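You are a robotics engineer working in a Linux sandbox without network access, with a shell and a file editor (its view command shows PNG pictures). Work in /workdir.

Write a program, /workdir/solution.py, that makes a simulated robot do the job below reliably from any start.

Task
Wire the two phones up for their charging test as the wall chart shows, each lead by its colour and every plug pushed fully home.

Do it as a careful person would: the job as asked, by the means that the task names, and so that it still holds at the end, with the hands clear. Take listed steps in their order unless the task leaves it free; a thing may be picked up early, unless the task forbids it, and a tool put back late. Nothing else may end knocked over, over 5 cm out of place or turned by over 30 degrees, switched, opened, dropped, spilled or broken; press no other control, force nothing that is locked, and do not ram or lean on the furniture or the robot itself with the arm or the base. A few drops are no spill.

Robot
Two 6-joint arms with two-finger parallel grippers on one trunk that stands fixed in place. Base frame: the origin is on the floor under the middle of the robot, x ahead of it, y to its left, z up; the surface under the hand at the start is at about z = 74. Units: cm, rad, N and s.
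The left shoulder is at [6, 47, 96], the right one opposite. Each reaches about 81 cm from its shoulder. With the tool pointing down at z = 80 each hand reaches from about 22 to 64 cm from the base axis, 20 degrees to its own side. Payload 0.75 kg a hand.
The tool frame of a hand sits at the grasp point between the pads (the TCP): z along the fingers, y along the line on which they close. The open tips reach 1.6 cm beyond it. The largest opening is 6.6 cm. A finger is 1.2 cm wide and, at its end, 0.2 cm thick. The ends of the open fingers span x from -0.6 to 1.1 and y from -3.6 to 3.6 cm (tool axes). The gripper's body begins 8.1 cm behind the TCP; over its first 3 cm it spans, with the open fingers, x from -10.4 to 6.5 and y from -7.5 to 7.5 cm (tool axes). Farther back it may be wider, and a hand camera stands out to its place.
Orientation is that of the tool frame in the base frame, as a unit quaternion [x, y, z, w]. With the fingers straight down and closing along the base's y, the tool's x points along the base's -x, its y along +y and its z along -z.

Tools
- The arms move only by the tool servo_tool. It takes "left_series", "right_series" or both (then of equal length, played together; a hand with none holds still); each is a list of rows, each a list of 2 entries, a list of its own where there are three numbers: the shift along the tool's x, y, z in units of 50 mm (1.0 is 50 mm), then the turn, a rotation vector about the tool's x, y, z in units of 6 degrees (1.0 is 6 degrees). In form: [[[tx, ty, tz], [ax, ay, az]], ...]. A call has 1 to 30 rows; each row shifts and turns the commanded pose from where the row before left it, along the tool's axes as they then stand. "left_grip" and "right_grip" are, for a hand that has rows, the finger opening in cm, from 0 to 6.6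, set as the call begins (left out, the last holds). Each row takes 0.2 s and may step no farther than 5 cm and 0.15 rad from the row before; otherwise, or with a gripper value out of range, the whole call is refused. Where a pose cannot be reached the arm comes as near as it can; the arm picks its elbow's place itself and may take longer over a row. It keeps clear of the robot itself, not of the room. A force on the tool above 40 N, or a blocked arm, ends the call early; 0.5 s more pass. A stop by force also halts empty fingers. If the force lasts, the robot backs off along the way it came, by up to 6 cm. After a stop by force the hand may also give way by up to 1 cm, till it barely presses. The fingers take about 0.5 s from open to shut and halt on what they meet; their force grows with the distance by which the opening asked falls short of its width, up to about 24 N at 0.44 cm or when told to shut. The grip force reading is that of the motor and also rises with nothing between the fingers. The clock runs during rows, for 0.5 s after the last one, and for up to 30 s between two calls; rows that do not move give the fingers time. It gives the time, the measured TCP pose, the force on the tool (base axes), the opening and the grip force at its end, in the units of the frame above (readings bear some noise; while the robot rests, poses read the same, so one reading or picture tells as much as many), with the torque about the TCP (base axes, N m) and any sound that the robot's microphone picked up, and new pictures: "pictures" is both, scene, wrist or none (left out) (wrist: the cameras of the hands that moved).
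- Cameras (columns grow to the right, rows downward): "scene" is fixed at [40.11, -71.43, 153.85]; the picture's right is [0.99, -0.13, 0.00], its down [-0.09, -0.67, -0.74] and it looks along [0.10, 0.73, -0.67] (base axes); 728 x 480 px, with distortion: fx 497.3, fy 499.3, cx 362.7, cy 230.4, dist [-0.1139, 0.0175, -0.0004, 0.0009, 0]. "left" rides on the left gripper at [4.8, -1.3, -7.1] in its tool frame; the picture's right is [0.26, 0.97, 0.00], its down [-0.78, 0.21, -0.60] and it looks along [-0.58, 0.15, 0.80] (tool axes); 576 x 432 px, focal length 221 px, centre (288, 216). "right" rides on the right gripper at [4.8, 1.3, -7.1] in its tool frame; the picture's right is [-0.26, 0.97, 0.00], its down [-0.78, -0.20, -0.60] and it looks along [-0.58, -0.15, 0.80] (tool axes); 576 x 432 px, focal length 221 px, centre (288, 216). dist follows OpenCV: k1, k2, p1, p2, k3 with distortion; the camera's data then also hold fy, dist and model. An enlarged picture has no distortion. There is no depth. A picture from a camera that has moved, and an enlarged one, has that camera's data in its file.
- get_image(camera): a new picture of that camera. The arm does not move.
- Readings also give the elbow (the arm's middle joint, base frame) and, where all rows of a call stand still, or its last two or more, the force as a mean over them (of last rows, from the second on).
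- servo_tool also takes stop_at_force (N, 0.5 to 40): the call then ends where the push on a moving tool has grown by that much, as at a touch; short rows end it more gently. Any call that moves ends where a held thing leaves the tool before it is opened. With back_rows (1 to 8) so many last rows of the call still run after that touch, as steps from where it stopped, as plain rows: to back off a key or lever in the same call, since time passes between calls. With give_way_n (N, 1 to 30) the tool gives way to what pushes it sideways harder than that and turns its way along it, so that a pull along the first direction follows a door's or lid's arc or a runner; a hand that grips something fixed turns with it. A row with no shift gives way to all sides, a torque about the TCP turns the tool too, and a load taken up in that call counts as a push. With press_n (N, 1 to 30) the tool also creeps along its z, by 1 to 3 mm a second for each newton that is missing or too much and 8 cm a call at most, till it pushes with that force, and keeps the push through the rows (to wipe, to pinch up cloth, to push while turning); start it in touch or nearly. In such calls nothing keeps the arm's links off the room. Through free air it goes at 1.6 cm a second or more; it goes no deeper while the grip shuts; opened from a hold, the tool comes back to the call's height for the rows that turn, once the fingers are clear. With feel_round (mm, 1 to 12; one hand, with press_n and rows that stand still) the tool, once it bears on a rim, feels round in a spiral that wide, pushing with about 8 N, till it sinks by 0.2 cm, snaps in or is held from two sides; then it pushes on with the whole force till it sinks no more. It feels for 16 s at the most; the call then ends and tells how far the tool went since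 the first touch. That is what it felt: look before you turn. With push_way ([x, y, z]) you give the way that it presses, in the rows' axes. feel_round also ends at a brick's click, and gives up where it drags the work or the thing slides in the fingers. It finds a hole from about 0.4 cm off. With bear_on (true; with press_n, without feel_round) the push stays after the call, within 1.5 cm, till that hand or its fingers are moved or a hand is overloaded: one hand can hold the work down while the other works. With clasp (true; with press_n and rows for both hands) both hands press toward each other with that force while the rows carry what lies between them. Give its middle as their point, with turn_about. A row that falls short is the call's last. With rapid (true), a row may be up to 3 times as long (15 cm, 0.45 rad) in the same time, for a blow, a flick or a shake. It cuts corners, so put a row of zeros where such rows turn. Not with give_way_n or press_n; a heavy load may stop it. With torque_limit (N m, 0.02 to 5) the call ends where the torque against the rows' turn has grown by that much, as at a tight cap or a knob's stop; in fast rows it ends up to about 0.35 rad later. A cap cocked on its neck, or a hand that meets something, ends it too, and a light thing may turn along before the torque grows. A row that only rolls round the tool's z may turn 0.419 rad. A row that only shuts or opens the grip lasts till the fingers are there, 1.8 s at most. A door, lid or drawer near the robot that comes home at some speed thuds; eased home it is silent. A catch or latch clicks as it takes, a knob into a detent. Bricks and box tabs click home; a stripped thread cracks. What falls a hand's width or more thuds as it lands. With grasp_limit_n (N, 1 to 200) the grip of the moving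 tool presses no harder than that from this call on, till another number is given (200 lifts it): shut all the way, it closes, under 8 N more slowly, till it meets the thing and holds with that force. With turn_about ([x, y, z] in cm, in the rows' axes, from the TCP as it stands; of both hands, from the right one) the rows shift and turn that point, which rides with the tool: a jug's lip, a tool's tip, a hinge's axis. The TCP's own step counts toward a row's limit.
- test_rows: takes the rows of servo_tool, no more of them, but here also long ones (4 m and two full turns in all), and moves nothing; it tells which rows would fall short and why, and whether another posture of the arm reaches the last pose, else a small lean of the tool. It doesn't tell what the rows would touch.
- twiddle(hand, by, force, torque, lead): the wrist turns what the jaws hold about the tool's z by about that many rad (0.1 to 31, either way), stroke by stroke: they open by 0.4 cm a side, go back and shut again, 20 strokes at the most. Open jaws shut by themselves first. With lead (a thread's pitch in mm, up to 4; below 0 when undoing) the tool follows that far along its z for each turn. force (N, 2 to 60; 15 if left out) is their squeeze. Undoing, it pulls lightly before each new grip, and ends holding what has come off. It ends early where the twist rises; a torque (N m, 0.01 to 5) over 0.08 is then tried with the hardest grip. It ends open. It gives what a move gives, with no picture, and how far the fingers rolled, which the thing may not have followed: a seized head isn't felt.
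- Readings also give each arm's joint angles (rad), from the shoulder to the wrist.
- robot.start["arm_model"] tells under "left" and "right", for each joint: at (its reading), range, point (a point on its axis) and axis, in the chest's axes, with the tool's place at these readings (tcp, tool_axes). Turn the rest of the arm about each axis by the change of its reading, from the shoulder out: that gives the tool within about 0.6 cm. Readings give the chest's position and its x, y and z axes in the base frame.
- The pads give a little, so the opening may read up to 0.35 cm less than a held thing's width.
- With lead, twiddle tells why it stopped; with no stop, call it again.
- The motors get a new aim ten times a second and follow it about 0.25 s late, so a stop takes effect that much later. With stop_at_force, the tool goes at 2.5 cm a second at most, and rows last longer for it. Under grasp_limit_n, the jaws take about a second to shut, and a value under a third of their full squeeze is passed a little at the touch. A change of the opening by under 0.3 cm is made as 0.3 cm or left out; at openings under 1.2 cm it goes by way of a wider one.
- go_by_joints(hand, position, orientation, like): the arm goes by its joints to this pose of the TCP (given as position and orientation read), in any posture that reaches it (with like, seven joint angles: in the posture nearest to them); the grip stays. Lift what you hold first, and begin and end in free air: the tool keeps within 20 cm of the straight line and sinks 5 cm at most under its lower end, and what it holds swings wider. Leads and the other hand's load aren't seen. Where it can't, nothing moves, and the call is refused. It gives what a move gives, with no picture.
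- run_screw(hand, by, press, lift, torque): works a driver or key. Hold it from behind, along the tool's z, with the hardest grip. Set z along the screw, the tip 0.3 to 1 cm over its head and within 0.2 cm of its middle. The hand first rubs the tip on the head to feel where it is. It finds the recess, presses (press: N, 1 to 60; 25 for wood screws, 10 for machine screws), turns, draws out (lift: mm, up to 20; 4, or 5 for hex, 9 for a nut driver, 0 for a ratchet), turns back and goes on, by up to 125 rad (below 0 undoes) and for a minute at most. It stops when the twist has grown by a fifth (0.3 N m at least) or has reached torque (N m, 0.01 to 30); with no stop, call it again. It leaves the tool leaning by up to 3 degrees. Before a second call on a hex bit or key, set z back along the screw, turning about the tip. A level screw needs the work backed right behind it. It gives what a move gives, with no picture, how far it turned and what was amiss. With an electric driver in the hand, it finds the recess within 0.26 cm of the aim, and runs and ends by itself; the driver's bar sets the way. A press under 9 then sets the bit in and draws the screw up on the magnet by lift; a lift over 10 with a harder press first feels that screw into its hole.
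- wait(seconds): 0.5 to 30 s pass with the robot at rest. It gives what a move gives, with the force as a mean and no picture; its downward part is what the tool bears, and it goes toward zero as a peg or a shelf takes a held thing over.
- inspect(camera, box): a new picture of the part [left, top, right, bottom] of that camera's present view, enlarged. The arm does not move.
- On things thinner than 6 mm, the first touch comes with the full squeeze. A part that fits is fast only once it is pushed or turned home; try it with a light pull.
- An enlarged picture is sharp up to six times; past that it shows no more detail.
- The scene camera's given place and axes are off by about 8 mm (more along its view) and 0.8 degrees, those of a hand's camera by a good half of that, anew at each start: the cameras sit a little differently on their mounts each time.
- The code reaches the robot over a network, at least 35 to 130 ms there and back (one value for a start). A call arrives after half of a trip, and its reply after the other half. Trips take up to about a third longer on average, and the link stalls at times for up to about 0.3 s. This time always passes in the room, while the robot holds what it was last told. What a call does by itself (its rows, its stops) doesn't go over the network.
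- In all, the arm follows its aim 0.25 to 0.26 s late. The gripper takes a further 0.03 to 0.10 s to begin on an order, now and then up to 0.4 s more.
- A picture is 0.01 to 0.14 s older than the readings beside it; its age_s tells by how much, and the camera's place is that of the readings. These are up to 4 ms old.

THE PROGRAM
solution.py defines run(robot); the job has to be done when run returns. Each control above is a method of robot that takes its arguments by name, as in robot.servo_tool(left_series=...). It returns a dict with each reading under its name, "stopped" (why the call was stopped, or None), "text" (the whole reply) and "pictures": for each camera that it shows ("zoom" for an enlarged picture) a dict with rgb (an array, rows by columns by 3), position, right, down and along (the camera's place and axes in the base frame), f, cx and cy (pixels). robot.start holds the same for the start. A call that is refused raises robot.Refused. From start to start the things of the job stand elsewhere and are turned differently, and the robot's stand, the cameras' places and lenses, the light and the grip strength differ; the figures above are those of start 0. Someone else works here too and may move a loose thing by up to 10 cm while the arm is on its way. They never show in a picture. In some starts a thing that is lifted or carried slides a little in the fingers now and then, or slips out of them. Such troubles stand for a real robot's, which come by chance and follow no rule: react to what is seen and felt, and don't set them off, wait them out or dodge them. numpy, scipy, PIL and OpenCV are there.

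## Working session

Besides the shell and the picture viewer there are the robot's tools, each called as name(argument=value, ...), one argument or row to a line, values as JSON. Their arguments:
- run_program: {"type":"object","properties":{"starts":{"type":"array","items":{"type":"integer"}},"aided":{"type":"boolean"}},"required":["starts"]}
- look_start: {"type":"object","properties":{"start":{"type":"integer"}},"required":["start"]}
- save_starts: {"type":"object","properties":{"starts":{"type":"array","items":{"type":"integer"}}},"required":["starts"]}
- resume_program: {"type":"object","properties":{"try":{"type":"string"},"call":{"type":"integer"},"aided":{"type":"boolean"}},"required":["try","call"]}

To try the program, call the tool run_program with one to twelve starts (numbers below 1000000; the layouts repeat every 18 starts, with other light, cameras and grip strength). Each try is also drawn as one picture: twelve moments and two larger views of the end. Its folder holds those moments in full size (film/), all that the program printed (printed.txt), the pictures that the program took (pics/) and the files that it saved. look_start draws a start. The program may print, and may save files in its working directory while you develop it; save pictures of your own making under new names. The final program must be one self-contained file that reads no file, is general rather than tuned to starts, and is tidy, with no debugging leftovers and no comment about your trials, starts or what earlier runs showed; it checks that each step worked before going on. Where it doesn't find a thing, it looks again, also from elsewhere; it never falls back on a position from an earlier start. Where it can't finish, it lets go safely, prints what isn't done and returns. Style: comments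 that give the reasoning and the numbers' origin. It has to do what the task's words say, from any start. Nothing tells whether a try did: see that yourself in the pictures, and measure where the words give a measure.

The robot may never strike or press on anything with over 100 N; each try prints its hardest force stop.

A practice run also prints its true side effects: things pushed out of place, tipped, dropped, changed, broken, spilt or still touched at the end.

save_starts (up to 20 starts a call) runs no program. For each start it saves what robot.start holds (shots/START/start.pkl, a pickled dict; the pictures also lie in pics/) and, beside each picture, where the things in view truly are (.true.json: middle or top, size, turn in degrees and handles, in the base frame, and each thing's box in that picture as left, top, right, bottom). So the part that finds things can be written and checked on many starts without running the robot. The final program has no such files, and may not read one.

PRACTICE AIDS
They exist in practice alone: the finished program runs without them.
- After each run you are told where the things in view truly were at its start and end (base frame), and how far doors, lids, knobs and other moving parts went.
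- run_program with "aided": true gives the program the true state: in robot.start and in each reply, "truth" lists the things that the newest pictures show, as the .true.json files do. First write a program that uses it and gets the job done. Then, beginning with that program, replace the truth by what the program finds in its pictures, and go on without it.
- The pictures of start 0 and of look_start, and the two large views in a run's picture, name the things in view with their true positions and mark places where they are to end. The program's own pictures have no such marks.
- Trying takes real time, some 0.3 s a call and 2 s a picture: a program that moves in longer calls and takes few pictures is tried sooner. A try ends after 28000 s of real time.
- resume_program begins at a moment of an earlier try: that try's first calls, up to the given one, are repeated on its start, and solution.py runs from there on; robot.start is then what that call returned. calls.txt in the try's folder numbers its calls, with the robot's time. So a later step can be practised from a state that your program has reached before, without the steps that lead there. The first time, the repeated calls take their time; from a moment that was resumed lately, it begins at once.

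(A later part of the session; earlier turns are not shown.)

```bash
cd /workdir; cat src/35_finding.py src/38_bench.py src/55_overview.py
```

```text
# ---------------------------------------------------------------------------
# Finding things roughly, by their colours.
# ---------------------------------------------------------------------------


def ramp(values, zero, one):
    return np.clip((values - zero) / (one - zero), 0, 1).astype(np.float32)


def colour_maps(view):
    """How surely each pixel has each colour, from 0 to 1.

    Colours are taken relative to the green mat, which cancels the camera's
    cast and exposure. In logs of r / g and b / g, greys lie 0.25 and 0.15
    above the mat; white is 0.5 lighter than it and black 0.6 darker.
    """
    logs = np.log(cv2.GaussianBlur(view.rgb, (0, 0), 0.6) + 4.0)
    redness, blueness, light = logs[..., 0] - logs[..., 1], logs[..., 2] - logs[..., 1], logs[..., 1]
    mat = (redness < -0.03) & (blueness < 0.0) & (redness + blueness < -0.25) & (light > np.log(40))
    if mat.sum() > 200:
        redness, blueness, light = (plane - np.median(plane[mat]) for plane in (redness, blueness, light))
        # Sunlight falls on parts of the mat, so lightness is taken against the mat close by.
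        light = light - cv2.blur(light * mat, (41, 41)) / (cv2.blur(mat.astype(np.float32), (41, 41)) + 0.2)
    red = ramp(redness, 0.55, 0.9) * ramp(blueness, -0.5, -0.2)
    blue = ramp(blueness - 0.5 * redness, 0.25, 0.6) * ramp(light, -1.3, -0.9)
    yellow = ramp(blueness, -0.3, -0.6) * ramp(redness, 0.15, 0.3)
    plain = (1 - red) * (1 - blue) * (1 - yellow)
    grey = plain * ramp(redness + blueness, 0.12, 0.26)
    return {"red": red, "blue": blue, "yellow": yellow, "mat": plain - grey,
            "white": grey * ramp(light, -0.2, 0.05), "black": grey * ramp(light, -0.1, -0.35)}


def open_view(view):
    """1 where the picture is not taken up by the fingers, else 0."""
    columns, rows = np.meshgrid(*(np.arange(1.5, size, 4) for size in view.size))
    points = view.eye + 40.0 * unit(view.rays(np.c_[columns.ravel(), rows.ravel()]))
    free = ~view.behind_fingers(points, 0.1).reshape(rows.shape)
    return cv2.resize(free.astype(np.float32), tuple(int(size) for size in view.size))


# Places on and before each device, with the colour that shows there.
DEVICE_COLOURS = {
    "meter": [("yellow", spots(0, np.linspace(-9, 9, 8), (1.3, 2.5))),
              ("yellow", spots((0.5, 6, 12), (-9, 0, 9), 9.6)),
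              ("black", spots(0, (-7, -4.3, -1.5, 1.5, 4.3, 7), 7.34)),
              ("mat", spots((-2.5, -1), np.linspace(-11, 11, 8), 0))],
    "supply": [("white", spots(0, (-5.2, 0, 5.2), (1.4, 2.6, 4.5, 7.3))),
               ("black", spots(0, (-4.2, -1.4, 1.4, 4.2), (9.8, 12.3))),
               ("red", spots(0, (-3.5, -2.5), (3.7, 4.3))),
               ("mat", spots((-2.5, -1), np.linspace(-7, 7, 6), 0))],
    "holder": [("white", spots(0, (2.5, 3.5, 4.5, 6.5, 7.5, 8.5), (3.8, 4.4))),
               ("blue", spots(0, (-2.5, -3.5, -4.5, -6.5, -7.5, -8.5), (3.8, 4.4))),
               ("black", spots((2.5, 5), (-7.5, -5.5, -3.5, 3.5, 5.5, 7.5), 4.7)),
               ("mat", spots((-2.5, -1), np.linspace(-10, 10, 6), 0))],
}


def rough_device(view, name):
    """The device's likeliest place on the bench, trying all to a centimetre and 5 degrees."""
    colours, free = colour_maps(view), open_view(view)
    places = spots(np.arange(36, 72.0), np.arange(-52, 52.0), TABLE)[:, None]
    best, found = -1.0, None
    for degrees in range(-40, 41, 5):
        score = 0.0
        for colour, points in DEVICE_COLOURS[name]:
            pixels = view.pixels(places + carry(turn("z", degrees), points))
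            # A hidden spot speaks neither for nor against.
            seen = sample(free, pixels) * view.inside(pixels, 0)
            score = score + np.mean(seen * sample(colours[colour], pixels) + 0.25 * (1 - seen), axis=1)
        if score.max() > best:
            best, found = score.max(), upright(*places[score.argmax(), 0], degrees)
    return found


def plug_stencil(degrees, cell):
    """Weights that answer to a plug seen from above: body and cord, and nothing round its nose."""
    steps = np.arange(-24, 25) * cell
    x, y = np.meshgrid(steps, steps, indexing="ij")
    along, across, _ = np.moveaxis(carry(turn("z", -degrees), np.dstack([x, y, 0 * x])), -1, 0)
    across = np.abs(across)
    parts = ((0.75, (np.abs(along) < 1.15) & (across < 0.52)),
             (0.25, (along < -1.5) & (along > -3.2) & (across < 0.2)),
             (-0.35, (along > 2.0) & (along < 3.4) & (across < 0.9)),
             (-0.35, (np.abs(along) < 1.5) & (across > 1.4) & (across < 1.9)),
             (-0.3, (along < -2.2) & (along > -3.2) & (across > 0.7) & (across < 1.3)))
    return sum(weight * part / part.sum() for weight, part in parts).astype(np.float32)


class Plan:
    """A whole picture's colours, redrawn as a plan of the bench."""

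    CELL = 0.15

    def __init__(self, view):
        self.view = view
        self.points = np.stack(np.meshgrid(np.arange(16, 68, self.CELL), np.arange(-58, 58, self.CELL),
                                           [TABLE + 0.5], indexing="ij"), -1)[:, :, 0]
        pixels = view.pixels(self.points)
        seen = sample(open_view(view), pixels) * view.inside(pixels, 0)
        self.colours = {name: (sample(plane, pixels) * seen).astype(np.float32)
                        for name, plane in colour_maps(view).items()}

    def plugs(self, colour, solids):
        """Poses (of the body's middle) where a loose plug of that colour may lie, likeliest first.

        `solids` are (face planes, pose) of known things: what shows there is no loose plug.
        """
        headings = np.arange(-180, 180, 10)
        answers = np.array([cv2.filter2D(self.colours[colour], -1, plug_stencil(degrees, self.CELL))
                            for degrees in headings])
        score = answers.max(0) * ramp(cv2.blur(self.colours["mat"], (35, 35)), 0.15, 0.45)
        peaks = (score >= cv2.dilate(score, np.ones((13, 13)))) & (score > (0.5 if colour == "black" else 0.62))
        found = []
        for i, j in sorted(np.argwhere(peaks), key=lambda peak: -score[tuple(peak)]):
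            if not any(self.view.behind(self.points[i, j][None], solid, where)[0] for solid, where in solids):
                found.append(upright(*self.points[i, j], headings[answers[:, i, j].argmax()]))
        return found

    def pieces(self, colour, other, plug):
        """A cord shows cut where another lies on it. Gives the count of this colour's pieces that touch the other's,
        and the x to which the piece at the point `plug` reaches back."""
        own, beside = ((self.colours[name] > 0.5).astype(np.uint8) for name in (colour, other))
        if not own.any():
            return 0, np.inf
        _, labels, sizes, _ = cv2.connectedComponentsWithStats(own)
        touching = np.unique(labels[own * cv2.dilate(beside, np.ones((7, 7))) > 0])
        first = labels[own > 0][nearest(self.points[own > 0], plug[None]).argmin()]
        return np.sum(sizes[touching, cv2.CC_STAT_AREA] * self.CELL ** 2 > 0.5), self.points[labels == first, 0].min()

    def room(self, points):
        """For each point, how far (cm) the mat is seen to be bare all round it."""
        bare = (cv2.blur(self.colours["mat"], (3, 3)) > 0.6).astype(np.uint8)
        cells = (points[None, :, 1::-1] - self.points[0, 0, 1::-1]) / self.CELL
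        return sample(cv2.distanceTransform(bare, cv2.DIST_L2, 5), cells)[0] * self.CELL



def crowded(view, shape, where):
    """Does another cord lie where the fingers would come down beside this plug, or on it?"""
    asides = np.linspace(0.25, 0.95, 5) + shape.width / 2
    points = carry(where, spots(np.linspace(-0.4 - shape.length, -0.2, 16), np.r_[asides, -asides], 0))
    points = points[~view.behind(points, shape.solids["body"], where, 0.15) & ~view.behind_fingers(points)]
    bare = sample(colour_maps(view)["mat"], view.pixels(points)[None]) > 0.4 if len(points) else True
    return np.mean(bare) < 0.95 or overlaid(view, shape, where)


def overlaid(view, shape, where):
    """Does a cord lie across the plug? Its top is of one colour; light and shade vary that by 0.2 (logs) at most."""
    points = carry(where, spots(np.linspace(0.25 - shape.length, -0.3, 12), np.linspace(-0.3, 0.3, 7) * shape.width,
                                shape.height / 2))
    points = points[~view.behind_fingers(points, 0.05) & ~view.behind(points, shape.solids["sleeve"], where, 0.05)]
    if len(points) < 20:
        return False
    logs = np.log(sample(cv2.GaussianBlur(view.rgb, (0, 0), 2), view.pixels(points)[None])[0] + 12)
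    logs -= np.median(logs, axis=0)
    return np.percentile(np.abs(logs - 0.75 * logs.mean(1, keepdims=True)).max(1), 85) > 0.36


# ---------------------------------------------------------------------------
# The devices and the leads' ends.
# ---------------------------------------------------------------------------


class Setback(Exception):
    """A step did not work; the text says which."""


class Miss(Setback):
    """One try at a socket did not work; another can be made with the same grip."""


class Device:
    """A device, with the pose at which it was last seen."""

    def __init__(self, name):
        self.name, self.pose = name, None
        self.sure = False  # it has been seen since anything last went amiss
        self.ends = []

    def level(self):
        self.pose = upright(*self.pose[:2, 3], TABLE, heading(self.pose))

    def edges(self, *plugs):
        """Gives outline_of(view, pose): what the fingers, its own plugs and these (shape, pose) do not hide."""
        plugs += tuple((end.shape, end.socket()) for end in self.ends if end.home)

        def outline_of(view, where):
            outline = DEVICE_OUTLINES[self.name]
            points = carry(where, outline.points)
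            # A printed stroke has to be three pixels wide to show two edges.
            hidden = (outline.parts == "print") & (view.f / np.linalg.norm(points - view.eye, axis=1) < 22)
            hidden |= view.behind_fingers(points, 0.04)
            for shape, place in plugs:
                for solid in (*shape.solids.values(), shape.cord()):
                    hidden |= view.behind(points, solid, place, 0.08)
            return outline[~hidden]
        return outline_of

    def spot(self, view):
        """Seek the device all over a whole picture. True if it is found."""
        edges = self.edges()
        # The supply's front is narrow, so its colours tell little of how it is turned.
        guesses = turned(rough_device(view, self.name), *((6, 4) if self.name == "supply" else (4, 3)))
        # The distance is the least sure, so the fit is begun from several.
        starts = [slide_outline(view, edges, guesses, 2.1, 0.3, [depth]) for depth in (0, -1.5, 1.5, -3, 3, 4.5)]
        fit = max((fit_outline(view, edges, start, spread(1.5, (4, 4, 5)), 0.5) for start in starts),
                  key=lambda fit: fit.share)
        keep(fit); note(None, "spot", self.name, six(fit.pose), fit.share, fit.count)  #dev
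        found = fit.share > 0.58 and fit.count > 65
        if found:
            self.pose, self.sure = fit.pose, True
        return found

    def renew(self, view, reach, *plugs):
        """Measure the pose anew in a close view; it is known to `reach` cm. True if the view shows enough for that."""
        edges = self.edges(*plugs)
        trust = spread(reach, (0.3 + reach / 3, 0.3 + reach / 3, 0.5 + 1.5 * reach))

        def search(span):
            guesses = turned(self.pose, 3, span > 1.5)
            start = slide_outline(view, edges, guesses, span, span / 10, np.linspace(-span, span, 5))
            return fit_outline(view, edges, self.pose, trust, max(0.15, span / 4), start=start)
        near, far = search(reach / 3), search(reach)
        # Where little of it shows, a wide search can take one line for another, so it has to do clearly better.
        fit = far if far.share > near.share + 0.04 else near
        keep(fit); self.fit = (round(fit.share, 2), fit.count)  #dev
        if fit.share > 0.55 and fit.count >= 8:
            self.pose = fit.pose
            return True
        if fit.count > 30 * fit.share or reach > 1.5:
            note(None, "socket lost", fit.share, fit.count)  #dev
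            raise Setback("the device is not where it was")
        return False


class End:
    """One end of a lead, and the socket that the wall chart gives it."""

    def __init__(self, colour, shape, device, label):
        self.colour, self.shape, self.device, self.label = colour, shape, device, label
        device.ends.append(self)
        self.place = shift(0, *SOCKETS[device.name][label])
        self.partner = None  # the lead's other end
        self.after = None  # an end that has to go in before this one
        self.wing = 1 if shape is BANANA else -1  # its lead hangs to the left of the meter's middle, or to the right
        self.roll = 0  # degrees: a round pin goes in at any roll, which frees the hand to lean sideways
        self.hand, self.pitch = None, None  # how it was put in
        self.home = False
        self.snagged = False  # the last grip on it caught another cord as well
        self.fumbles = 0  # grips in a row that did not take
        self.moves, self.setbacks = 0, 0
        self.trouble = "it was not tried"

    def __str__(self):
        return f"{self.colour} {self.shape.name} plug into {self.device.name} {self.label}"

    def socket(self):
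        """The plug's pose when it is home."""
        return self.device.pose @ self.place @ turn("x", self.roll)

    def spans(self, where):
        """Is this pose, from left to right, between the lead's two sockets?"""
        return (where - self.socket())[1, 3] * (where - self.partner.socket())[1, 3] < 0

    def front(self):
        """The part of the device's front round the socket."""
        return carry(self.device.pose @ self.place, spots(0, (-8, 8), (-3.8, 3.0)))

    def outline(self, view, where):
        """The plug's edges that can be seen past the fingers."""
        outline = self.shape.outline(view, where, PLUG_WEIGHTS[self.colour])
        points = carry(where, outline.points)
        # A black plug has no edge to show where a black finger is behind it.
        return outline[~(view.over_fingers(points) if self.colour == "black" else view.behind_fingers(points, 0.03))]

    def outline_at_socket(self, view, where):
        """Without the shoulder, which is lost against a socket of the plug's own colour."""
        outline = self.outline(view, where)
        return outline if self.shape is WIDE else outline[outline.points[:, 0] < -0.5]

    def starts(self, view, guesses, reach):
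        """Poses to fit the plug from: the likeliest guess, and where sliding the guesses by up to `reach` cm leads."""
        yield guesses[0]
        for choice in (guesses[:1], guesses):
            for outline_of in (self.outline, lambda *where: self.outline(*where) + self.shape.rim):
                # A glossy top can be lighter or darker than what is behind it, so edges of any kind count.
                yield slide_outline(view, outline_of, choice, reach, reach / 12, (-0.4, 0, 0.4), any_colour=True)

    def coloured_starts(self, view, groups, reach):
        """The starts for each group of guesses, less those that lie on a plug of another colour."""
        tint = colour_maps(view)[self.colour]
        by_tint = slide_outline(view.painted(tint, PLUG_WEIGHTS[self.colour]), self.outline, groups[0], reach, 0.12)
        # Gloss or a cord across it can hide the colour of two thirds of a plug, from its cord to its shoulder.
        spine = spots(np.linspace(-1.6 - self.shape.length, -0.3, 24), (-0.1, 0, 0.1), 0)
        for start in itertools.chain(*(self.starts(view, group, reach) for group in groups), [by_tint]):
            if sample(tint, view.pixels(carry(start, spine))[None]).mean() > 0.2:
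                yield start

    def grip(self, pitch):
        """The tool's pose in the plug's frame: finger ends level with its underside, well behind the shoulder."""
        axes = hand_axes(pitch)
        corner = np.array([0.85 - self.shape.length, 0, -self.shape.height / 2])
        return pose(corner - carry(axes, FINGER_NEAR), axes[:3, :3])


# ---------------------------------------------------------------------------
# The bench from above: which plug should go in next, and where one can wait.
# ---------------------------------------------------------------------------


def bow(first, second):
    """Points along a lead whose plugs are at these poses. The cord is stiff and takes a smooth bow."""
    tails = [carry(plug, (-3.5, 0, 0)) for plug in (first, second)]
    out = 0.6 * np.sqrt(max(CORD_LENGTH ** 2 - np.sum((tails[0] - tails[1]) ** 2), 100))
    t = np.linspace(0, 1, 40)[:, None]
    return ((1 - t) ** 3 * tails[0] + 3 * t * (1 - t) ** 2 * (tails[0] - out * first[:3, 0])
            + 3 * t ** 2 * (1 - t) * (tails[1] - out * second[:3, 0]) + t ** 3 * tails[1])


def waist(plug):
    """Where the fingers take a plug."""
    return carry(plug, (-1.6, 0, 0))


class Overview:
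    """The loose plugs as a hand sees them from above.

    The cord of a plug that is in hangs over the bench, and a finger that
    presses it down levers that plug loose. So no plug should be left to lie
    where another one's cord will hang. And a lead of the left wing must not
    get linked with one of the right: they are too short for that.
    """

    def __init__(self, hand, ends, y):
        """Look from over y, and from elsewhere while a plug of the hand's own wing is missing."""
        self.hand, self.ends = hand, ends
        loose = sorted((end for end in ends if not end.home), key=lambda end: end.socket()[1, 3])
        leads = {colour: [end for end in loose if end.colour == colour] for colour in {end.colour for end in loose}}
        found, sought, plans = {colour: [] for colour in leads}, sorted(leads), []
        for x, aside in ((39.5, 0), (46, 0), (32, 0), (42, -14), (42, 14)):
            if sought:
                plans.append(Plan(hand.look_down(x, y + aside * hand.sign)))
                for colour in sought:
                    self.seek(plans[-1], leads[colour], found[colour], y + aside * hand.sign)
                sought = [colour for colour in sought
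                          if leads[colour][0].wing == hand.sign and len(found[colour]) < len(leads[colour])]
        self.plan = plans[0]
        self.plugs = {}  # poses by end
        self.crowded = {}  # by end: is another cord in the fingers' way?
        for colour, lead in leads.items():
            for rank, end in enumerate(lead):
                fitting = [plug for plug in found[colour] if plug[0] is end.shape]
                fitting.sort(key=lambda plug: plug[1][1, 3])
                if fitting:
                    # Of two banana plugs the left one goes to the left socket, so the lead isn't twisted.
                    _, self.plugs[end], self.crowded[end] = (
                        fitting[rank] if len(fitting) == len(lead) == 2
                        else min(fitting, key=lambda plug: abs(plug[1][1, 3] - end.socket()[1, 3])))

    def seek(self, plan, lead, found, y):
        """Add to `found` this lead's loose plugs near y, each checked in a close view: (shape, pose, crowded)."""
        end = lead[0]
        solids = [(box_solid((-4.5, -1.6, -1.5), (0, 1.6, 1.5)), other.socket()) for other in self.ends if other.home]
        solids += [(box_solid((-4.5, -1.0, -1.0), (1.0, 1.0, 1.0)), plug) for _, plug, _ in found]
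        for device in self.hand.devices:
            depth, half, height = DEVICE_SIZES[device.name]
            solids.append((box_solid((-0.8, -half - 0.8, 0), (depth + 0.8, half + 0.8, height + 0.5)), device.pose))
        for middle in plan.plugs(end.colour, solids)[:4]:
            if abs(middle[1, 3] - y) < 30 and len(found) < len(lead):
                view, fits = self.hand.look_at(carry(middle, spots((-3, 3), (-3, 3), 0))), {}
                for rival in {end.shape: end, end.partner.shape: end.partner}.values():
                    # From afar a plug's nose can be taken for its tail.
                    guesses = [middle @ turn("z", degrees) @ shift(x=rival.shape.length / 2) for degrees in (0, 180)]
                    starts = (slide_outline(view, rival.outline, turned(guess, 6, 2), 0.8, 0.08, (-1, 0, 1))
                              for guess in guesses)
                    fits[rival.shape] = best_fit(view, rival.outline, starts, spread(0.7, (3, 3, 8)), 0.3)
                shape, fit = max(fits.items(), key=lambda item: item[1].share)
                keep(fit); note(self.hand, "loose", end.colour, shape.name, six(fit.pose), [round(f.share, 2) for f in fits.values()], fit.count, crowded(view, shape, fit.pose), overlaid(view, shape, fit.pose))  #dev
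                if fit.share > 0.55 and fit.count > 45:
                    lying = upright(*fit.pose[:2, 3], TABLE + shape.height / 2, heading(fit.pose))
                    found.append((shape, lying, crowded(view, shape, fit.pose)))

    def course(self, end):
        """Points under this end's cord, once the plug is in."""
        far = self.plugs.get(end.partner, end.partner.socket())
        return np.vstack([carry(end.socket(), spots(-np.arange(13.0), 0, 0)), bow(end.socket(), far)])

    def beyond(self, end, y):
        """The loose plugs of the other wing that this end would be past, or abreast of, at y."""
        return [other for other, plug in self.plugs.items()
                if other.wing != end.wing and end.wing * (y - plug[1, 3]) < 1]

    def tangle(self):
        """Are the two wings' inner leads crossed, or hooked through each other? Gives (end, past), or None.

        That end's lead is on top at the foremost crossing, which is undone by
        lifting it back. Of a hook this leaves one crossing, and the plug then lies `past` the other one.
        """
        ys = {end: plug[1, 3] for end, plug in self.plugs.items()}
        pair = [min((end for end in ys if end.wing == wing), key=lambda end: wing * ys[end], default=None)
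                for wing in (1, -1)]
        if None in pair:
            return None
        gap, moves = ys[pair[0]] - ys[pair[1]], pair[0].moves + pair[1].moves
        # Leads whose plugs are 14 cm apart do not meet, as they are laid out.
        if moves > 1 or gap > (1 if moves or any(end.partner.home for end in pair) else 14):
            return None
        x, y, _ = (self.plugs[pair[0]] + self.plugs[pair[1]])[:3, 3] / 2
        self.hand.look_down(28, y)
        plan = Plan(self.hand.look_at(spots((x - 25, x + 2), (y - 10, y + 10), TABLE)))
        pieces = {end: plan.pieces(end.colour, other.colour, waist(self.plugs[end]))
                  for end, other in (pair, pair[::-1])}
        note(self.hand, "TANGLE", gap, list(pieces.values()))  #dev
        upper, lower = sorted(pair, key=pieces.get)
        if gap < 1:
            return upper, None
        return (upper, lower) if pieces[upper][0] > 1 else None

    def covered_by(self, end):
        """The plugs that have to make way for this end, unless moved twice already."""
        y = end.socket()[1, 3]

        def in_way(other, plug):
            if other.colour == end.colour:
                return other is not end and self.side(end) * (y - plug[1, 3]) < 2.5
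            # The plug that is to go in next has to come over this lead's finished bow from outside.
            enclosed = other.after is end and end.partner.home and end.spans(plug)
            return enclosed or other in self.beyond(end, y) or nearest(waist(plug), self.course(end)) < 3.0
        return [other for other, plug in self.plugs.items() if other.moves < 2 and in_way(other, plug)]

    def shuts_in(self, end):
        """Would this end close its bow round a loose plug whose socket is outside it, or leave no other choice?

        Carried out of the bow, that plug would drag it along and pull one of its ends out.
        """
        return any(end.spans(plug) and not end.spans(other.socket())
                   and (end.partner.home or other.partner.home and other.spans(end.socket()))
                   for other, plug in self.plugs.items() if other.colour != end.colour)

    def side(self, end):
        """1 if this end goes to the left of its partner, else -1."""
        return 1 if end.socket()[1, 3] > end.partner.socket()[1, 3] else -1

    def hemmed_in(self, end):
        """Should this plug first be moved from where it lies? After two moves only failed grips count."""
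        return end.snagged or end.fumbles > 1 or self.crowded[end] and end.moves < 2

    def hindrance(self, end):
        """0 if this end can go in now. Worst of all is to carry it across its own lead."""
        crossing = (end.partner in self.plugs
                    and self.side(end) * (end.socket()[1, 3] - self.plugs[end.partner][1, 3]) < 5)
        return 6 * crossing + 3.5 * self.shuts_in(end) + 2 * self.hemmed_in(end) + len(self.covered_by(end))

    def spots_for(self, end, pull, shunned=(), past=None):
        """Poses at which this end's plug can wait, the best first.

        They are bare all round, off the cords of the `shunned` ends, on its own wing (but beyond the end `past`)
        and near to where it lies; `pull` (0 to 1) says how far nearness to its socket counts instead.
        """
        plug, socket = self.plugs[end], end.socket()
        places = spots(np.arange(34, 50.0), np.arange(-42, 43.0), plug[2, 3])
        waists = places - (1.6, 0, 0)
        worth = np.min([self.plan.room(waists) - 1.2] + [self.plan.room(waists + (x, 0, 0)) for x in (-2.5, 3)], axis=0)
        worth = 2 * np.minimum(worth, 1.8)
        for device in self.hand.devices:
            # Close to a front the cords hang high, and a plug that is let go may creep forward by 3 cm.
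            half = DEVICE_SIZES[device.name][1]
            worth += 0.6 * np.minimum(nearest(places, carry(device.pose, spots(0, np.arange(-half, half), 0))), 9)
        for other in self.ends:
            limits = [self.plugs[other][1, 3]] if other in self.plugs else []
            if other.colour != end.colour and (other.home or other in (end.after, *shunned)):
                worth += np.minimum(nearest(waists, self.course(other)), 4.5)
                limits.append(other.socket()[1, 3])
            for y in limits if other.wing != end.wing else ():
                worth += (-4 if other is past else 2) * np.clip(end.wing * (places[:, 1] - y), -3, 3)
        # It keeps to its own side of its partner, and of the plug that goes in before it and that one's bow.
        worth += np.clip(self.side(end) * (places[:, 1] - end.partner.socket()[1, 3]), -6, 6)
        if end.partner in self.plugs:
            worth += np.clip(self.side(end) * (places[:, 1] - self.plugs[end.partner][1, 3]), -4, 4)
        if end.after in self.plugs:
            y = self.plugs[end.after][1, 3]
            worth += 2 * np.clip(np.sign(plug[1, 3] - y) * (places[:, 1] - y), -3, 3)
            if end.after.partner.home:
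                worth += 2 * np.clip(self.side(end.after) * (places[:, 1] - end.after.socket()[1, 3]), -3, 3)
        worth -= (1 - 0.7 * pull) * np.linalg.norm(places - plug[:3, 3], axis=1) / 6
        worth -= pull * np.abs(places[:, 1] - socket[1, 3]) / 12
        return [upright(*places[index], heading(socket)) for index in np.argsort(-worth)[:300:3]]
```

```bash
cd /workdir; cat src/40_arm.py
```

```text
# ---------------------------------------------------------------------------
# The arms.
# ---------------------------------------------------------------------------

JOINTS = [0, 1, 3, 4, 5, 6]  # the third of the seven readings belongs to no joint
FULL_OPEN = 6.6
STILL = [[0.0, 0.0, 0.0], [0.0, 0.0, 0.0]]
# N m per rad: force readings against the joints' lag, with the tool held fast.
STIFFNESS = np.array([77.0, 210.0, 160.0, 50.0, 95.0, 12.0])
# Friction leaves a joint 5 to 15 mrad behind its command. A run-up of three
# times that is sure to take up the lag from one side.
RUN_UP = np.array([0.02, 0.045, 0.045, 0.02, 0.025, 0.025])


def camera_pose(picture):
    axes = np.column_stack([picture["right"], picture["down"], picture["along"]])
    return pose(picture["position"], Rotation.from_matrix(axes).as_matrix())


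class Chain:
    """An arm's kinematics, from robot.start["arm_model"]."""

    def __init__(self, start, side):
        model = start["arm_model"][side]
        chest = pose(start["chest position"], np.transpose(start["chest axes"]))
        self.at = np.array(model["at"])[JOINTS]
        self.limits = np.array(model["range"])[JOINTS]
        self.points = carry(chest, model["point"])[JOINTS]
        self.axes = unit(np.array(model["axis"])[JOINTS] @ chest[:3, :3].T)
        self.tool = chest @ pose(model["tcp"], Rotation.from_matrix(np.transpose(model["tool_axes"])).as_matrix())
        self.offsets = np.zeros(6)  # how far each joint is truly turned beyond its reading

    def forward(self, angles):
        """The tool's pose at these joint readings, and how it shifts and turns (base axes) with each joint."""
        turns = Rotation.from_rotvec(self.axes * (angles + self.offsets - self.at)[:, None]).as_matrix()
        moved, points, axes = np.eye(4), [], []
        for point, axis, matrix in zip(self.points, self.axes, turns):
            points.append(carry(moved, point))
            axes.append(moved[:3, :3] @ axis)
            moved = moved @ pose(point - matrix @ point, matrix)
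        tool = moved @ self.tool
        return tool, np.vstack([np.cross(axes, tool[:3, 3] - np.array(points)).T, np.transpose(axes)])

    def slant(self, angles):
        """The tool's true pose in the frame that the robot tells for it, which knows nothing of the offsets."""
        return inverse(self.forward(angles - self.offsets)[0]) @ self.forward(angles)[0]

    def solve(self, target, angles):
        """Joint angles near `angles` that give the target, or None."""
        scale = np.array([1, 1, 1, 20, 20, 20.0])  # a radian counts like the hand's length
        for _ in range(40):
            tool, rates = self.forward(angles)
            miss = difference(tool, target) * scale
            if np.abs(miss).max() < 0.005:
                return angles
            rates = rates * scale[:, None]
            step = np.linalg.solve(rates.T @ rates + 0.02 * np.eye(6), rates.T @ miss)
            angles = angles + step * min(1.0, 0.3 / np.abs(step).max())
        return None

    def posture(self, target, near):
        """Joint angles for the target with the wrist bent as at the start, or None.

        The same pose can be had with the forearm spun half round and the
        wrist bent the other way. Keeping to one of the two, the wrist never
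        has to pass through straight, where the arm cannot follow.
        """
        angles = self.solve(target, near)
        if angles is None:
            return None
        if angles[4] < 0:
            angles = angles * (1, 1, 1, 1, -1, 1) + (0, 0, 0, np.pi, 0, np.pi)
        return self.solve(target, (angles + np.pi) % (2 * np.pi) - np.pi)

    def ease(self, angles):
        """1 well off the joints' limits, the stretched elbow and the straight wrist; 0 or less at them."""
        if angles is None:
            return 0.0
        room = np.minimum(angles - self.limits[:, 0], self.limits[:, 1] - angles).min()
        return min(1.0, (room - 0.05) / 0.25, (angles[2] - 0.3) / 0.5, (angles[4] - 0.1) / 0.3)

    def glide(self, start, end, step):
        """Poses between two postures: the TCP goes straight, and the wrist's joints turn evenly."""
        first, last = (self.forward(angles)[0][:3, 3] for angles in (start, end))
        count = int(np.ceil(max(np.linalg.norm(last - first) / step, np.abs(end - start).max() / 0.16)))
        freedom = np.array([1, 1, 1, 0.02, 0.02, 0])
        poses = []
        for share in np.arange(1, count) / max(count, 1):
            angles = start + share * (end - start)
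            for _ in range(3):
                tool, rates = self.forward(angles)
                rates = rates[:3] * freedom
                miss = first + share * (last - first) - tool[:3, 3]
                angles = angles + freedom * (rates.T @ np.linalg.solve(rates @ rates.T + np.eye(3), miss))
            poses.append(self.forward(angles)[0])
        return poses


def difference(start, end):
    """Shift and turn from one pose to another, in base axes."""
    return np.r_[end[:3, 3] - start[:3, 3], Rotation.from_matrix(end[:3, :3] @ start[:3, :3].T).as_rotvec()]


def displaced(start, six):
    return pose(start[:3, 3] + six[:3], Rotation.from_rotvec(six[3:]).as_matrix() @ start[:3, :3])


def route(start, targets, step, angle=0.14):
    """Poses on the straight ways from target to target, at most `step` cm and `angle` rad apart."""
    poses = [start]
    for target in targets:
        last, way = poses[-1], difference(poses[-1], target)
        count = int(np.ceil(max(np.linalg.norm(way[:3]) / step, np.linalg.norm(way[3:]) / angle, 1)))
        poses += [displaced(last, way * (k + 1) / count) for k in range(count)]
    return poses[1:]


class Arm:
    """One arm with its camera.

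    `tool` is the measured pose and `aim` the commanded one, both set right for
    the joints' offsets. `told` and `sent` are the same as the robot has them.
    """

    def __init__(self, robot, side):
        self.robot, self.side = robot, side
        self.chain = Chain(robot.start, side)
        self.read(robot.start)
        self.assume(self.tool)
        self.told_mount = inverse(self.told) @ camera_pose(robot.start["pictures"][side])
        self.mount = self.told_mount
        self.twin = None  # the other arm
        self.sounds = []

    def read(self, reply):
        side = self.side
        self.angles = np.array(reply[side + "_joint angles"])[JOINTS]
        self.told = pose(reply[side + "_position"], Rotation.from_quat(reply[side + "_orientation"]).as_matrix())
        self.tool = self.told @ self.chain.slant(self.angles)
        self.load = np.r_[reply.get(side + "_mean force", reply[side + "_wrist_force"]), reply[side + "_torque"]]
        self.opening = reply[side + "_grip_width"]

    def assume(self, aim):
        """Take this pose, close to the tool's, to be the commanded one."""
        self.aim, self.sent = aim, aim @ inverse(self.chain.slant(self.angles))

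    def set_offsets(self, offsets):
        self.chain.offsets = offsets
        slant = self.chain.slant(self.angles)
        self.tool, self.aim = self.told @ slant, self.sent @ slant

    def as_told(self, poses):
        """A run of true poses as they have to be commanded."""
        angles = self.angles
        for target in poses:
            solved = self.chain.solve(target, angles)
            angles = angles if solved is None else solved
            yield target @ inverse(self.chain.slant(angles))

    def play(self, poses, grip=None, rest=0):
        """Command these poses, and then `rest` rows that stand still. True if it ran to its end."""
        rows, last = [], self.sent
        for target in route(last, self.as_told(poses), 4.8, 0.148):
            step = twist(inverse(last) @ target)
            rows.append([(step[:3] / 5.0).tolist(), (np.degrees(step[3:]) / 6.0).tolist()])
            last = target
        rows += [STILL] * rest
        options = {} if grip is None else {self.side + "_grip": float(grip)}
        for first in range(0, len(rows), 30):
            try:
                reply = self.robot.servo_tool(**{self.side + "_series": rows[first:first + 30]}, **options)
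            except self.robot.Refused as refusal:
                raise Setback(f"a move was refused ({refusal})") from refusal
            self.read(reply)
            self.twin.read(reply)
            self.sounds += [text for text in reply["text"].splitlines() if text.startswith("heard")]
            if reply["stopped"] or "out of reach" in reply["text"]:
                # A stop makes both arms forget their aims.
                for arm in (self, self.twin) if reply["stopped"] else (self,):
                    arm.assume(arm.tool)
                return False
        self.aim, self.sent = [self.aim, *poses][-1], last
        # In free air the tool stays within 2 cm of its aim. If not, the reckoning of the aim has slipped.
        if np.linalg.norm(self.load[:3]) < 7 and np.linalg.norm(difference(self.tool, self.aim)[:3]) > 2.0:
            pulling = self.sprung(self.tool, -self.load)
            if np.linalg.norm(difference(pulling, self.aim)[:3]) > 2.0:
                note(self, "RESYNC", difference(pulling, self.aim)[:3])  #dev
                self.assume(pulling)
        return True

    def move(self, *targets, step=1.5, **options):
        """Short straight moves, `step` cm a row."""
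        return self.play(route(self.aim, targets, step), **options)

    def travel(self, *targets, step=3.5, **options):
        """Long moves through free air, in which the hand may turn a lot."""
        poses, angles = [], self.chain.solve(self.aim, self.angles)
        for target in targets:
            goal = self.chain.posture(target, self.angles if angles is None else angles)
            if angles is None or goal is None:
                poses += route((poses or [self.aim])[-1], [target], step)
            else:
                poses += self.chain.glide(angles, goal, step) + [target]
            angles = goal
        return self.play(poses, **options)

    def joints_for(self, target):
        angles = self.chain.solve(target, self.angles)
        if angles is None:
            raise Setback("the place is out of reach")
        return angles

    def arrive(self, aim, way, distance):
        """Come to `aim` along the direction `way`, from `distance` cm before it.

        Each joint comes briskly and always from the same side. Its lag is then
        the same each time, to a millimetre at the tool, and so an error that
        was seen after one arrival can be taken off the next aim. Joints that
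        the way itself hardly turns get a run-up, which is over by halfway.
        """
        angles = self.joints_for(aim)
        travel = np.linalg.solve(self.chain.forward(angles)[1], np.r_[way * distance, 0, 0, 0])
        extra = np.sign(travel + 0.002) * np.maximum(RUN_UP - 0.6 * np.abs(travel), 0)
        poses = [self.chain.forward(angles - travel * left - extra * run_up)[0]
                 for left, run_up in ((1, 1), (1, 1), (0.8, 0.5), (0.6, 0.1), (0.4, 0), (0.2, 0))]
        return self.move(*poses, aim, step=2.5, rest=3)

    def sprung(self, aim, wrench):
        """The aim at which the soft joints press with `wrench` (N, N m) more than at `aim`.

        A plain step ahead would press mostly along the arm, not along the step.
        """
        angles = self.chain.solve(aim, self.angles)
        if angles is None:
            raise Setback("the place is out of reach")
        torques = self.chain.forward(self.angles)[1].T @ (wrench * (0.01, 0.01, 0.01, 1, 1, 1))
        return self.chain.forward(angles + torques / STIFFNESS)[0]

    def wrench(self, point, force):
        """A force at a point, as force and torque about the TCP."""
        return np.r_[force, np.cross(point - self.tool[:3, 3], force) / 100.0]

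    def relax(self):
        """Stop pressing, so that the hand does not spring when it comes free."""
        for _ in range(3):
            if np.linalg.norm(self.load[:3]) > 5:
                self.move(self.sprung(self.aim, self.load), rest=2)

    def view_of(self, picture):
        told = camera_pose(picture) @ inverse(self.told_mount)
        return View(picture, told @ self.chain.slant(self.angles), self.mount, self.opening)

    def look(self):
        return self.view_of(self.robot.get_image(camera=self.side)["pictures"][self.side])

    def look_at(self, points, margin=0.0):
        """An enlarged picture that holds these points, and `margin` cm round them."""
        whole = self.robot.start["pictures"][self.side]
        view = View(whole, self.tool, self.mount, self.opening)
        points = np.reshape(points, (-1, 3))
        pixels = view.pixels(points)
        border = margin * view.f / np.linalg.norm(points - view.eye, axis=1).min()
        zoom = np.clip(np.min(view.size / (np.ptp(pixels, axis=0) + 2 * border + 1)), 1.0, 6.0)
        if zoom < 1.1:
            return self.look()
        half = np.ceil(view.size[0] / zoom / 8) * np.array([4, 3])
        middle = np.round(np.clip((pixels.min(0) + pixels.max(0)) / 2, half, view.size - half))
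        box = [int(value) for value in np.r_[middle - half, middle + half]]
        return self.view_of(self.robot.inspect(camera=self.side, box=box)["pictures"]["zoom"])

    def find_mount(self, picture):
        """Find where the camera truly sits, from the fingers in its picture."""
        view = View(picture, np.eye(4), self.told_mount, self.opening)
        outline = finger_outline(self.opening)
        # The mount is off by some millimetres: try shifts of up to 1.3 cm, then fit.
        steps = np.arange(-1.3, 1.31, 0.1)
        shifts = np.stack(np.meshgrid(steps, steps, steps[::2]), -1).reshape(-1, 1, 3)
        pixels, normals = normals_in(view, outline.points + shifts, outline.tangents)
        level = np.log(cv2.GaussianBlur(view.rgb.mean(2), (0, 0), 1.5) + 10)
        contrast = sample(level, pixels + 2.5 * normals) - sample(level, pixels - 2.5 * normals)
        best = pose(shifts[np.clip(contrast, -0.5, 0.5).sum(1).argmax(), 0])
        fit = fit_outline(view, lambda *_: outline, best, spread(0.5, 0.35), 0.25)
        self.mount = inverse(fit.pose) @ self.told_mount
```

```bash
cd /workdir; sed -n 1,300p src/50_hand.py
```

```text
# ---------------------------------------------------------------------------
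# A hand at work.
# ---------------------------------------------------------------------------

DOWN = np.array([0.0, 0.0, -1.0])
PAD_GIVE = 0.1  # by so much the opening reads less than a held plug's width
CARRY_HEIGHT = 7.0  # of a plug's axis: over the plugs that are in, yet no long fall if it slips
WIGGLE = (3, -3, 3, -3)  # degrees of roll during a push, which take off some of the friction
LOOKOUT_HEIGHT = 11.0  # from here the camera sees the row of sockets under the shut fingers

# The hand as balls (x, y, z, radius) in tool axes: the fingers' backs and
# knuckles, the rail that they slide on, the two cameras and the wrist.
HAND_BALLS = np.array(
    [(-0.19 - 0.36 * back, y * (1 + 0.25 * back), 1.6 - back, 0.0) for back in range(7) for y in (-0.8, 0.8)]
    + [(x, y, -6.0, 1.9) for x in (-1, 1) for y in (-1.8, 1.8)] + [(0, y, -9.8, 2.2) for y in (-5.4, -2, 2, 5.4)]
    + [(4.8, 0, -8.5, 1.9), (-8.2, 0, -10, 2.6), (-4.5, 0, -11, 2.3), (0, 0, -13, 3.5), (0, 0, -19, 3.5)])
BULKY = HAND_BALLS[:, 3] > 0
# Points on and between the backs of the fingers, when they are open for a plug.
OPEN_FINGERS = np.array([(-0.19 - 0.36 * back, y * (1.7 + 0.33 * back), 1.6 - back)
                         for back in range(7) for y in np.linspace(-1, 1, 7)])


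def hands_apart(tools, other):
    """The gaps (cm) between a hand at each of these poses and the other one."""
    middles = carry_all(tools, HAND_BALLS[:, :3])
    return np.min([np.linalg.norm(middles - middle, axis=-1) - HAND_BALLS[:, 3] - radius
                   for middle, radius in zip(carry(other, HAND_BALLS[:, :3]), HAND_BALLS[:, 3])], axis=(0, -1))


class Hand(Arm):
    """An arm at work on the bench.

    Its readings stay some millimetres off, differently in each posture. So the
    last steps are steered by close views that hold both the plug and its goal.
    """

    def __init__(self, robot, side, devices):
        super().__init__(robot, side)
        self.find_mount(robot.start["pictures"][side])
        self.devices = devices
        self.sign = 1 if side == "left" else -1
        self.parking = shift(28, 38 * self.sign, 104) @ hand_axes(90)
        self.ready = self.joints_for(shift(35, 15 * self.sign, 98) @ hand_axes(90))
        self.parked = False
        self.held = None  # the plug's pose in the tool's frame
        self.drag = np.zeros(6)  # the load that the joints' friction alone shows
        self.pressing = np.zeros(6)  # the force and torque last asked for
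        self.way_back = []

    # -- Getting about --------------------------------------------------------

    def go(self, *targets, **options):
        if not self.travel(*targets, **options):
            raise Setback("the arm was held up on its way")

    def rise(self):
        """Back away from the devices and up, from wherever the hand is."""
        x, _, z = self.tool[:3, 3]
        if z < 92:
            back = shift(x=-min(3.0, max(0.0, x - 40))) @ self.tool
            # On the table the fingers would rake up cords.
            clear = shift(z=1.0 if z < TABLE + 3 else 0.0)
            self.move(clear @ self.tool, shift(z=1.5) @ clear @ back, shift(x=-1, z=94 - z) @ back, step=2.5)

    def park(self):
        """Go out of the other arm's way. High up, the hand can point down only on its own side of the middle."""
        for _ in range(3):
            if not self.parked:
                self.rise()
                clear = shift(30, self.sign * max(12, self.sign * self.tool[1, 3]), 102) @ hand_axes(90)
                self.parked = self.travel(clear, self.parking, grip=FULL_OPEN)
        if not self.parked:
            raise Setback(f"the {self.side} arm cannot get out of the way")

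    def clearance(self, tools, balls=HAND_BALLS):
        """The least gap (cm) between the hand at this pose, or at each of many, and a device."""
        middles = carry_all(np.asarray(tools), balls[:, :3])
        gaps = []
        for device in self.devices:
            for box in DEVICE_BOXES[device.name]:
                outside = np.maximum(carry(inverse(device.pose), middles) @ box[:, :3].T + box[:, 3], 0)
                gaps.append(np.linalg.norm(outside, axis=-1) - balls[:, 3])
        return np.min(gaps, axis=(0, -1))

    def ease_of(self, *targets):
        """How well the arm can take these poses: 1 at best, 0 or less if it cannot."""
        worst, angles = 1.0, self.ready
        for target in targets:
            if worst > 0:
                angles = self.chain.posture(target, angles)
                worst = min(worst, self.chain.ease(angles))
        return worst

    # -- Looking --------------------------------------------------------------

    def look_from(self, x, y, z, axes):
        """Bring the camera to this place, or as near as the arm can, and give its whole view."""
        self.rise()
        for nearer in (0, 5, 10, 15, 20):
            target = pose((x - nearer / 2, y + nearer * self.sign, z) - carry(axes, self.mount[:3, 3]), axes[:3, :3])
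            if self.ease_of(target) > 0.1:
                self.travel(target, rest=2, grip=FULL_OPEN)
                break
        return self.look()

    def look_down(self, x, y):
        """A view from high above (x, y). The camera is mounted 15 degrees askew, which the hand's roll takes out."""
        return self.look_from(x, y, 111, hand_axes(93) @ turn("z", 15 * self.sign))

    def survey(self, devices):
        """Find these devices, looking at their fronts from the likeliest place first and then from elsewhere."""
        for y in (10, 24, -4, 36, -16):
            missing = [device for device in devices if not device.sure]
            if missing:
                view = self.look_from(29, y * self.sign, 101, hand_axes(58 if y < 15 else 68))
                for device in missing:
                    device.spot(view)

    def sight(self, device, pitch, yaw, roll):
        """Measure a device with the hand turned by these angles to its front, 26 cm off, where nothing is in the way.

        Gives the joints' readings and the device's pose in the tool's frame, or None.
        """
        device.level()
        facing = device.pose @ shift(z=4) @ turn("z", yaw * self.sign)
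        eye = carry(facing @ turn("y", pitch - 10), (-26, 0, 0))
        axes = pose(axes=facing[:3, :3]) @ hand_axes(pitch) @ turn("z", roll * self.sign)
        if device.spot(self.look_from(*eye, axes)):
            view = self.look_at(carry(device.pose, DEVICE_OUTLINES[device.name].points), 1.0)
            if device.renew(view, 0.8):
                return self.told, self.angles, inverse(view.tool) @ device.pose
        return None

    def see_plug(self, end, guess, reach, least=0.5):
        """Look closely for a plug that lies within `reach` cm of `guess`. Gives its pose for gripping, or None.

        `least` is the share of its outline that has to show.
        """
        view = self.look_at(carry(guess, end.shape.box), reach + 0.4)
        # It lies flat on the table, unless a cord lifts one end, or its own cord twists it up on one edge.
        middle = (-end.shape.length / 2, 0, 0)
        guess = upright(*guess[:3, 3], heading(guess))
        guesses = turned(guess, 8, 1, "z", middle) + turned(guess, 10, 2, "y", middle)[1:]
        groups = [guesses] + [[rolled] for rolled in turned(guess, 22, 0 if end.shape.round else 2, "x")[1:]]
        fit = best_fit(view, end.outline, end.coloured_starts(view, groups, reach), spread(0.3, (2, 3, 4)), 0.15, True)
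        if fit: keep(fit); note(self, "plug", six(fit.pose), "off", (fit.pose - guess)[:3, 3], fit.share, fit.count)  #dev
        if fit is None or fit.share < least or fit.count < 20:
            note(self, "no plug")  #dev
            return None
        # Its shadow makes a black plug seem lower and more tilted than the table lets it be.
        centre = carry(fit.pose, middle)
        lift = centre[2] - TABLE - end.shape.height / 2
        centre -= min(lift, 0) * (view.eye - centre) / (view.eye - centre)[2]
        yaw, pitch, roll = Rotation.from_matrix(fit.pose[:3, :3]).as_euler("ZYX", degrees=True)
        most = np.degrees(max(lift, 0) / (end.shape.length / 2))
        # The pads square a flat plug that is rolled by less than its diagonal, 25 degrees, against them.
        roll = np.clip(roll, -28, 28) if abs(roll) > 8 else 0
        return upright(*centre, yaw) @ turn("y", np.clip(pitch, -most, most)) @ turn("x", roll) @ shift(x=-middle[0])

    def check_opening(self, end):
        if abs(self.opening + PAD_GIVE - end.shape.width) > 0.2:
            note(self, "opening", self.opening)  #dev
            raise Setback("the plug is not in the fingers")

    def fit_held(self, view, outline_of, starts, reach):
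        """Between flat pads the plug can only slide along them and pivot."""
        trust = spread((reach, reach / 5, reach), (4 * reach, 12 * reach, 4 * reach))
        fit = best_fit(view, outline_of, starts, trust, 0.12, any_colour=True)
        keep(fit)  #dev
        change = inverse(self.held) @ inverse(view.tool) @ fit.pose  #dev
        if np.abs(twist(change) * [1, 1, 1, 3, 3, 3]).max() > 0.12 or fit.share < 0.75: note(self, "held change", six(change), fit.share, fit.count, self.opening)  #dev
        if fit.share > 0.5 and fit.count >= 12:
            self.held = inverse(view.tool) @ fit.pose
        return fit.share > 0.5

    def find_held(self, end):
        """Measure afresh how the plug sits in the fingers, where all of its outline shows. Gives the view."""
        self.check_opening(end)
        view = self.look_at(carry(self.tool @ self.held, end.shape.box), 0.6)
        guesses = turned(view.tool @ self.held, 4, 6, "y", (-end.shape.length / 2, 0, 0))
        if not self.fit_held(view, end.outline, end.starts(view, guesses, 0.5), 0.4):
            raise Setback("the plug cannot be made out in the fingers")
        return view

    def tip(self, end):
        """The pose of the held plug's tip in the socket's frame."""
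        return inverse(end.socket()) @ self.tool @ self.held @ shift(x=end.shape.tip)

    def see_socket(self, end, reach, follow=True):
        """Measure the device anew, `follow` small shifts of the held plug, and give the tip's pose."""
        self.check_opening(end)
        view = self.look_at(np.vstack([carry(self.tool @ self.held, end.shape.box), end.front()]))
        if follow and not self.fit_held(view, end.outline_at_socket, [view.tool @ self.held], 0.15):
            raise Miss("the plug has shifted in the fingers")
        end.device.renew(view, reach, (end.shape, view.tool @ self.held))
        tip = self.tip(end)
        note(self, "tip", six(tip), end.device.fit)  #dev
        return tip

    def see_seated(self, end, nearer):
        """Look at a plug that was put in. Gives its pose in the socket's frame, or None if it is gone."""
        self.rise()
        lookout = shift(x=nearer) @ self.lookout(end, inverse(end.grip(end.pitch)))
        self.go(shift(z=3) @ lookout, lookout, rest=2, grip=FULL_OPEN)
        end.device.renew(self.look_at(end.front(), 1.5), 2.0)
        view = self.look_at(carry(end.socket(), end.shape.box), 2.5)
        end.device.renew(view, 0.2)
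        # Its tip keeps the plug at the socket. It may stand out, and a pin lets it roll, a short tip sag or lean.
        if end.shape.round:
            play, tilts = (10, 1.5, 1.5), turned(np.eye(4), 22, 2, "x")
        else:
            play, tilts = (3, 6, 6), turned(np.eye(4), 12, 1) + turned(turn("y", -12), 12, 1)
        guesses = (end.socket() @ tilt @ shift(x=-out) for out in (0, 0.2, end.shape.tip / 2) for tilt in tilts)
        fit = best_fit(view, end.outline_at_socket, guesses, spread((0.4, 0.06, 0.06), play), 0.25, any_colour=True)
        keep(fit); note(self, "SEATED", end, six(inverse(end.socket()) @ fit.pose), fit.share, fit.count, end.device.fit)  #dev
        return inverse(end.socket()) @ fit.pose if fit.share > 0.55 else None

    # -- Taking a plug --------------------------------------------------------

    @staticmethod
    def hover(taking):
        """Back along the fingers from a grip: the camera sees little that is straight below the hand."""
        return shift(z=2.5) @ taking @ shift(z=-6.5)

    def taking_merit(self, taking):
        """How good this pose is for taking a plug from the table: 1 at best, 0 or less if impossible."""
        merit, hover = min(1.0, self.clearance(taking) / 2.0), self.hover(taking)
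        # A finger that comes down on a plug that is in, or on the first of its cord, levers it loose.
        fingers = carry(taking, OPEN_FINGERS)
        for end in (end for device in self.devices for end in device.ends if end.home):
            root = carry(end.socket(), spots(-np.arange(0.5, 6.1, 0.5), 0, 0))
            merit = min(merit, nearest(fingers[fingers[:, 2] < TABLE + 5], root).min(initial=9) - 0.7)
        return min(merit, self.ease_of(shift(z=8) @ hover, hover, taking)) if merit > 0 else 0.0

    def putting_merit(self, end, pitch):
        """The same for putting the plug in with a grip at this pitch. It sits best in the fingers at 56 degrees."""
        grip = end.grip(pitch)
        seated = end.socket() @ grip
        # Shut on a plug that is home, the fingers are 0.7 cm from the front at best; the rest should keep 2 cm off.
        merit = min(1.0, self.clearance(seated) / 0.7, self.clearance(shift(x=-2) @ seated, HAND_BALLS[BULKY]) / 2.0)
        if merit > 0:
            merit = min(merit, self.ease_of(self.lookout(end, inverse(grip)), shift(x=-6) @ seated, seated))
        return max(0.0, merit) * (1 - abs(pitch - 56) / 80) * (1 - abs(end.roll) / 120)

    def close_on(self, end, plug, grip, width, way, see, leeway=0.3):
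        """Come along `way` to this grip, its height right to `leeway` cm, and shut the fingers on this width.

        see(pose) gives the plug's pose anew.
        """
        aim = pose(-2.2 * way) @ plug @ grip
        for attempt in range(5):
            if not self.arrive(aim, way, 3.0):
                raise Setback("the arm was held up on its way to the plug")
            plug = see(plug)
            ahead, aside, above = carry(inverse(plug) @ self.tool, FINGER_NEAR) - carry(grip, FINGER_NEAR)
            note(self, "take", np.array([ahead, aside, above]), six(inverse(plug) @ self.tool @ inverse(grip)), self.load[:3])  #dev
            # More than 8 N upward is the table, or a cord under the fingers: it is no use to aim lower.
            down = self.load[2] > 8
            if down and above > 1.5:
                raise Setback("something is in the fingers' way")
            if attempt and abs(ahead) < 0.33 and abs(aside) < 0.7 and (abs(above) < leeway or down and above < 0.55):
                break
            goal = shift(z=above + 0.15 if down else 0) @ plug @ grip
            aim = displaced(self.aim, difference(self.tool, goal))
        # The pads will centre the plug and turn it square to them.
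        self.held = inverse(grip) @ untwist(twist(grip @ inverse(self.tool) @ plug) * (1, 0, 1, 0, 1, 0))
        if self.load[2] > 9:
            # Fingers that press hard on the mat stick to it as they shut.
            self.move(self.sprung(self.aim, self.load * (1 - 6 / self.load[2])), rest=1)
        if not self.play([], grip=0, rest=5):
            self.play([], grip=0, rest=5)
        # A cord that is caught as well, if only in the plug's rounded corner, adds 0.05 cm or more.
        excess = self.opening + PAD_GIVE - width
        end.snagged = excess > 0.045
        if end.snagged or excess < -0.2:
            note(self, "opening", self.opening)  #dev
            self.let_go(end)
            raise Setback("a cord is caught in the fingers" if end.snagged else "the fingers have missed the plug")
        return plug

    def come_over(self, end, plug, grip):
        """Bring the open fingers over this grip on the plug that was seen at `plug`. Gives its pose anew, or None."""
        hover = self.hover(plug @ grip)
        self.rise()
        self.go(shift(z=8) @ hover, hover, rest=2, grip=end.shape.width + 1.8)
        return self.see_plug(end, plug, 2.0)

    def grasp(self, end, plug, pitch, high=False):
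        """Take hold of a loose plug. Gives the pose where it was.

        With a `high` grip the fingers' ends pass over a cord that lies beside it.
        """
        def see(last):
            # A black plug shows poorly between the fingers. The last sight of it then stands.
            close = self.see_plug(end, last, 0.6, 0.7)
            return last if close is None else close
        grip = shift(z=1.2 * CORD_WIDTH * high) @ end.grip(pitch)
        end.fumbles += 1
```

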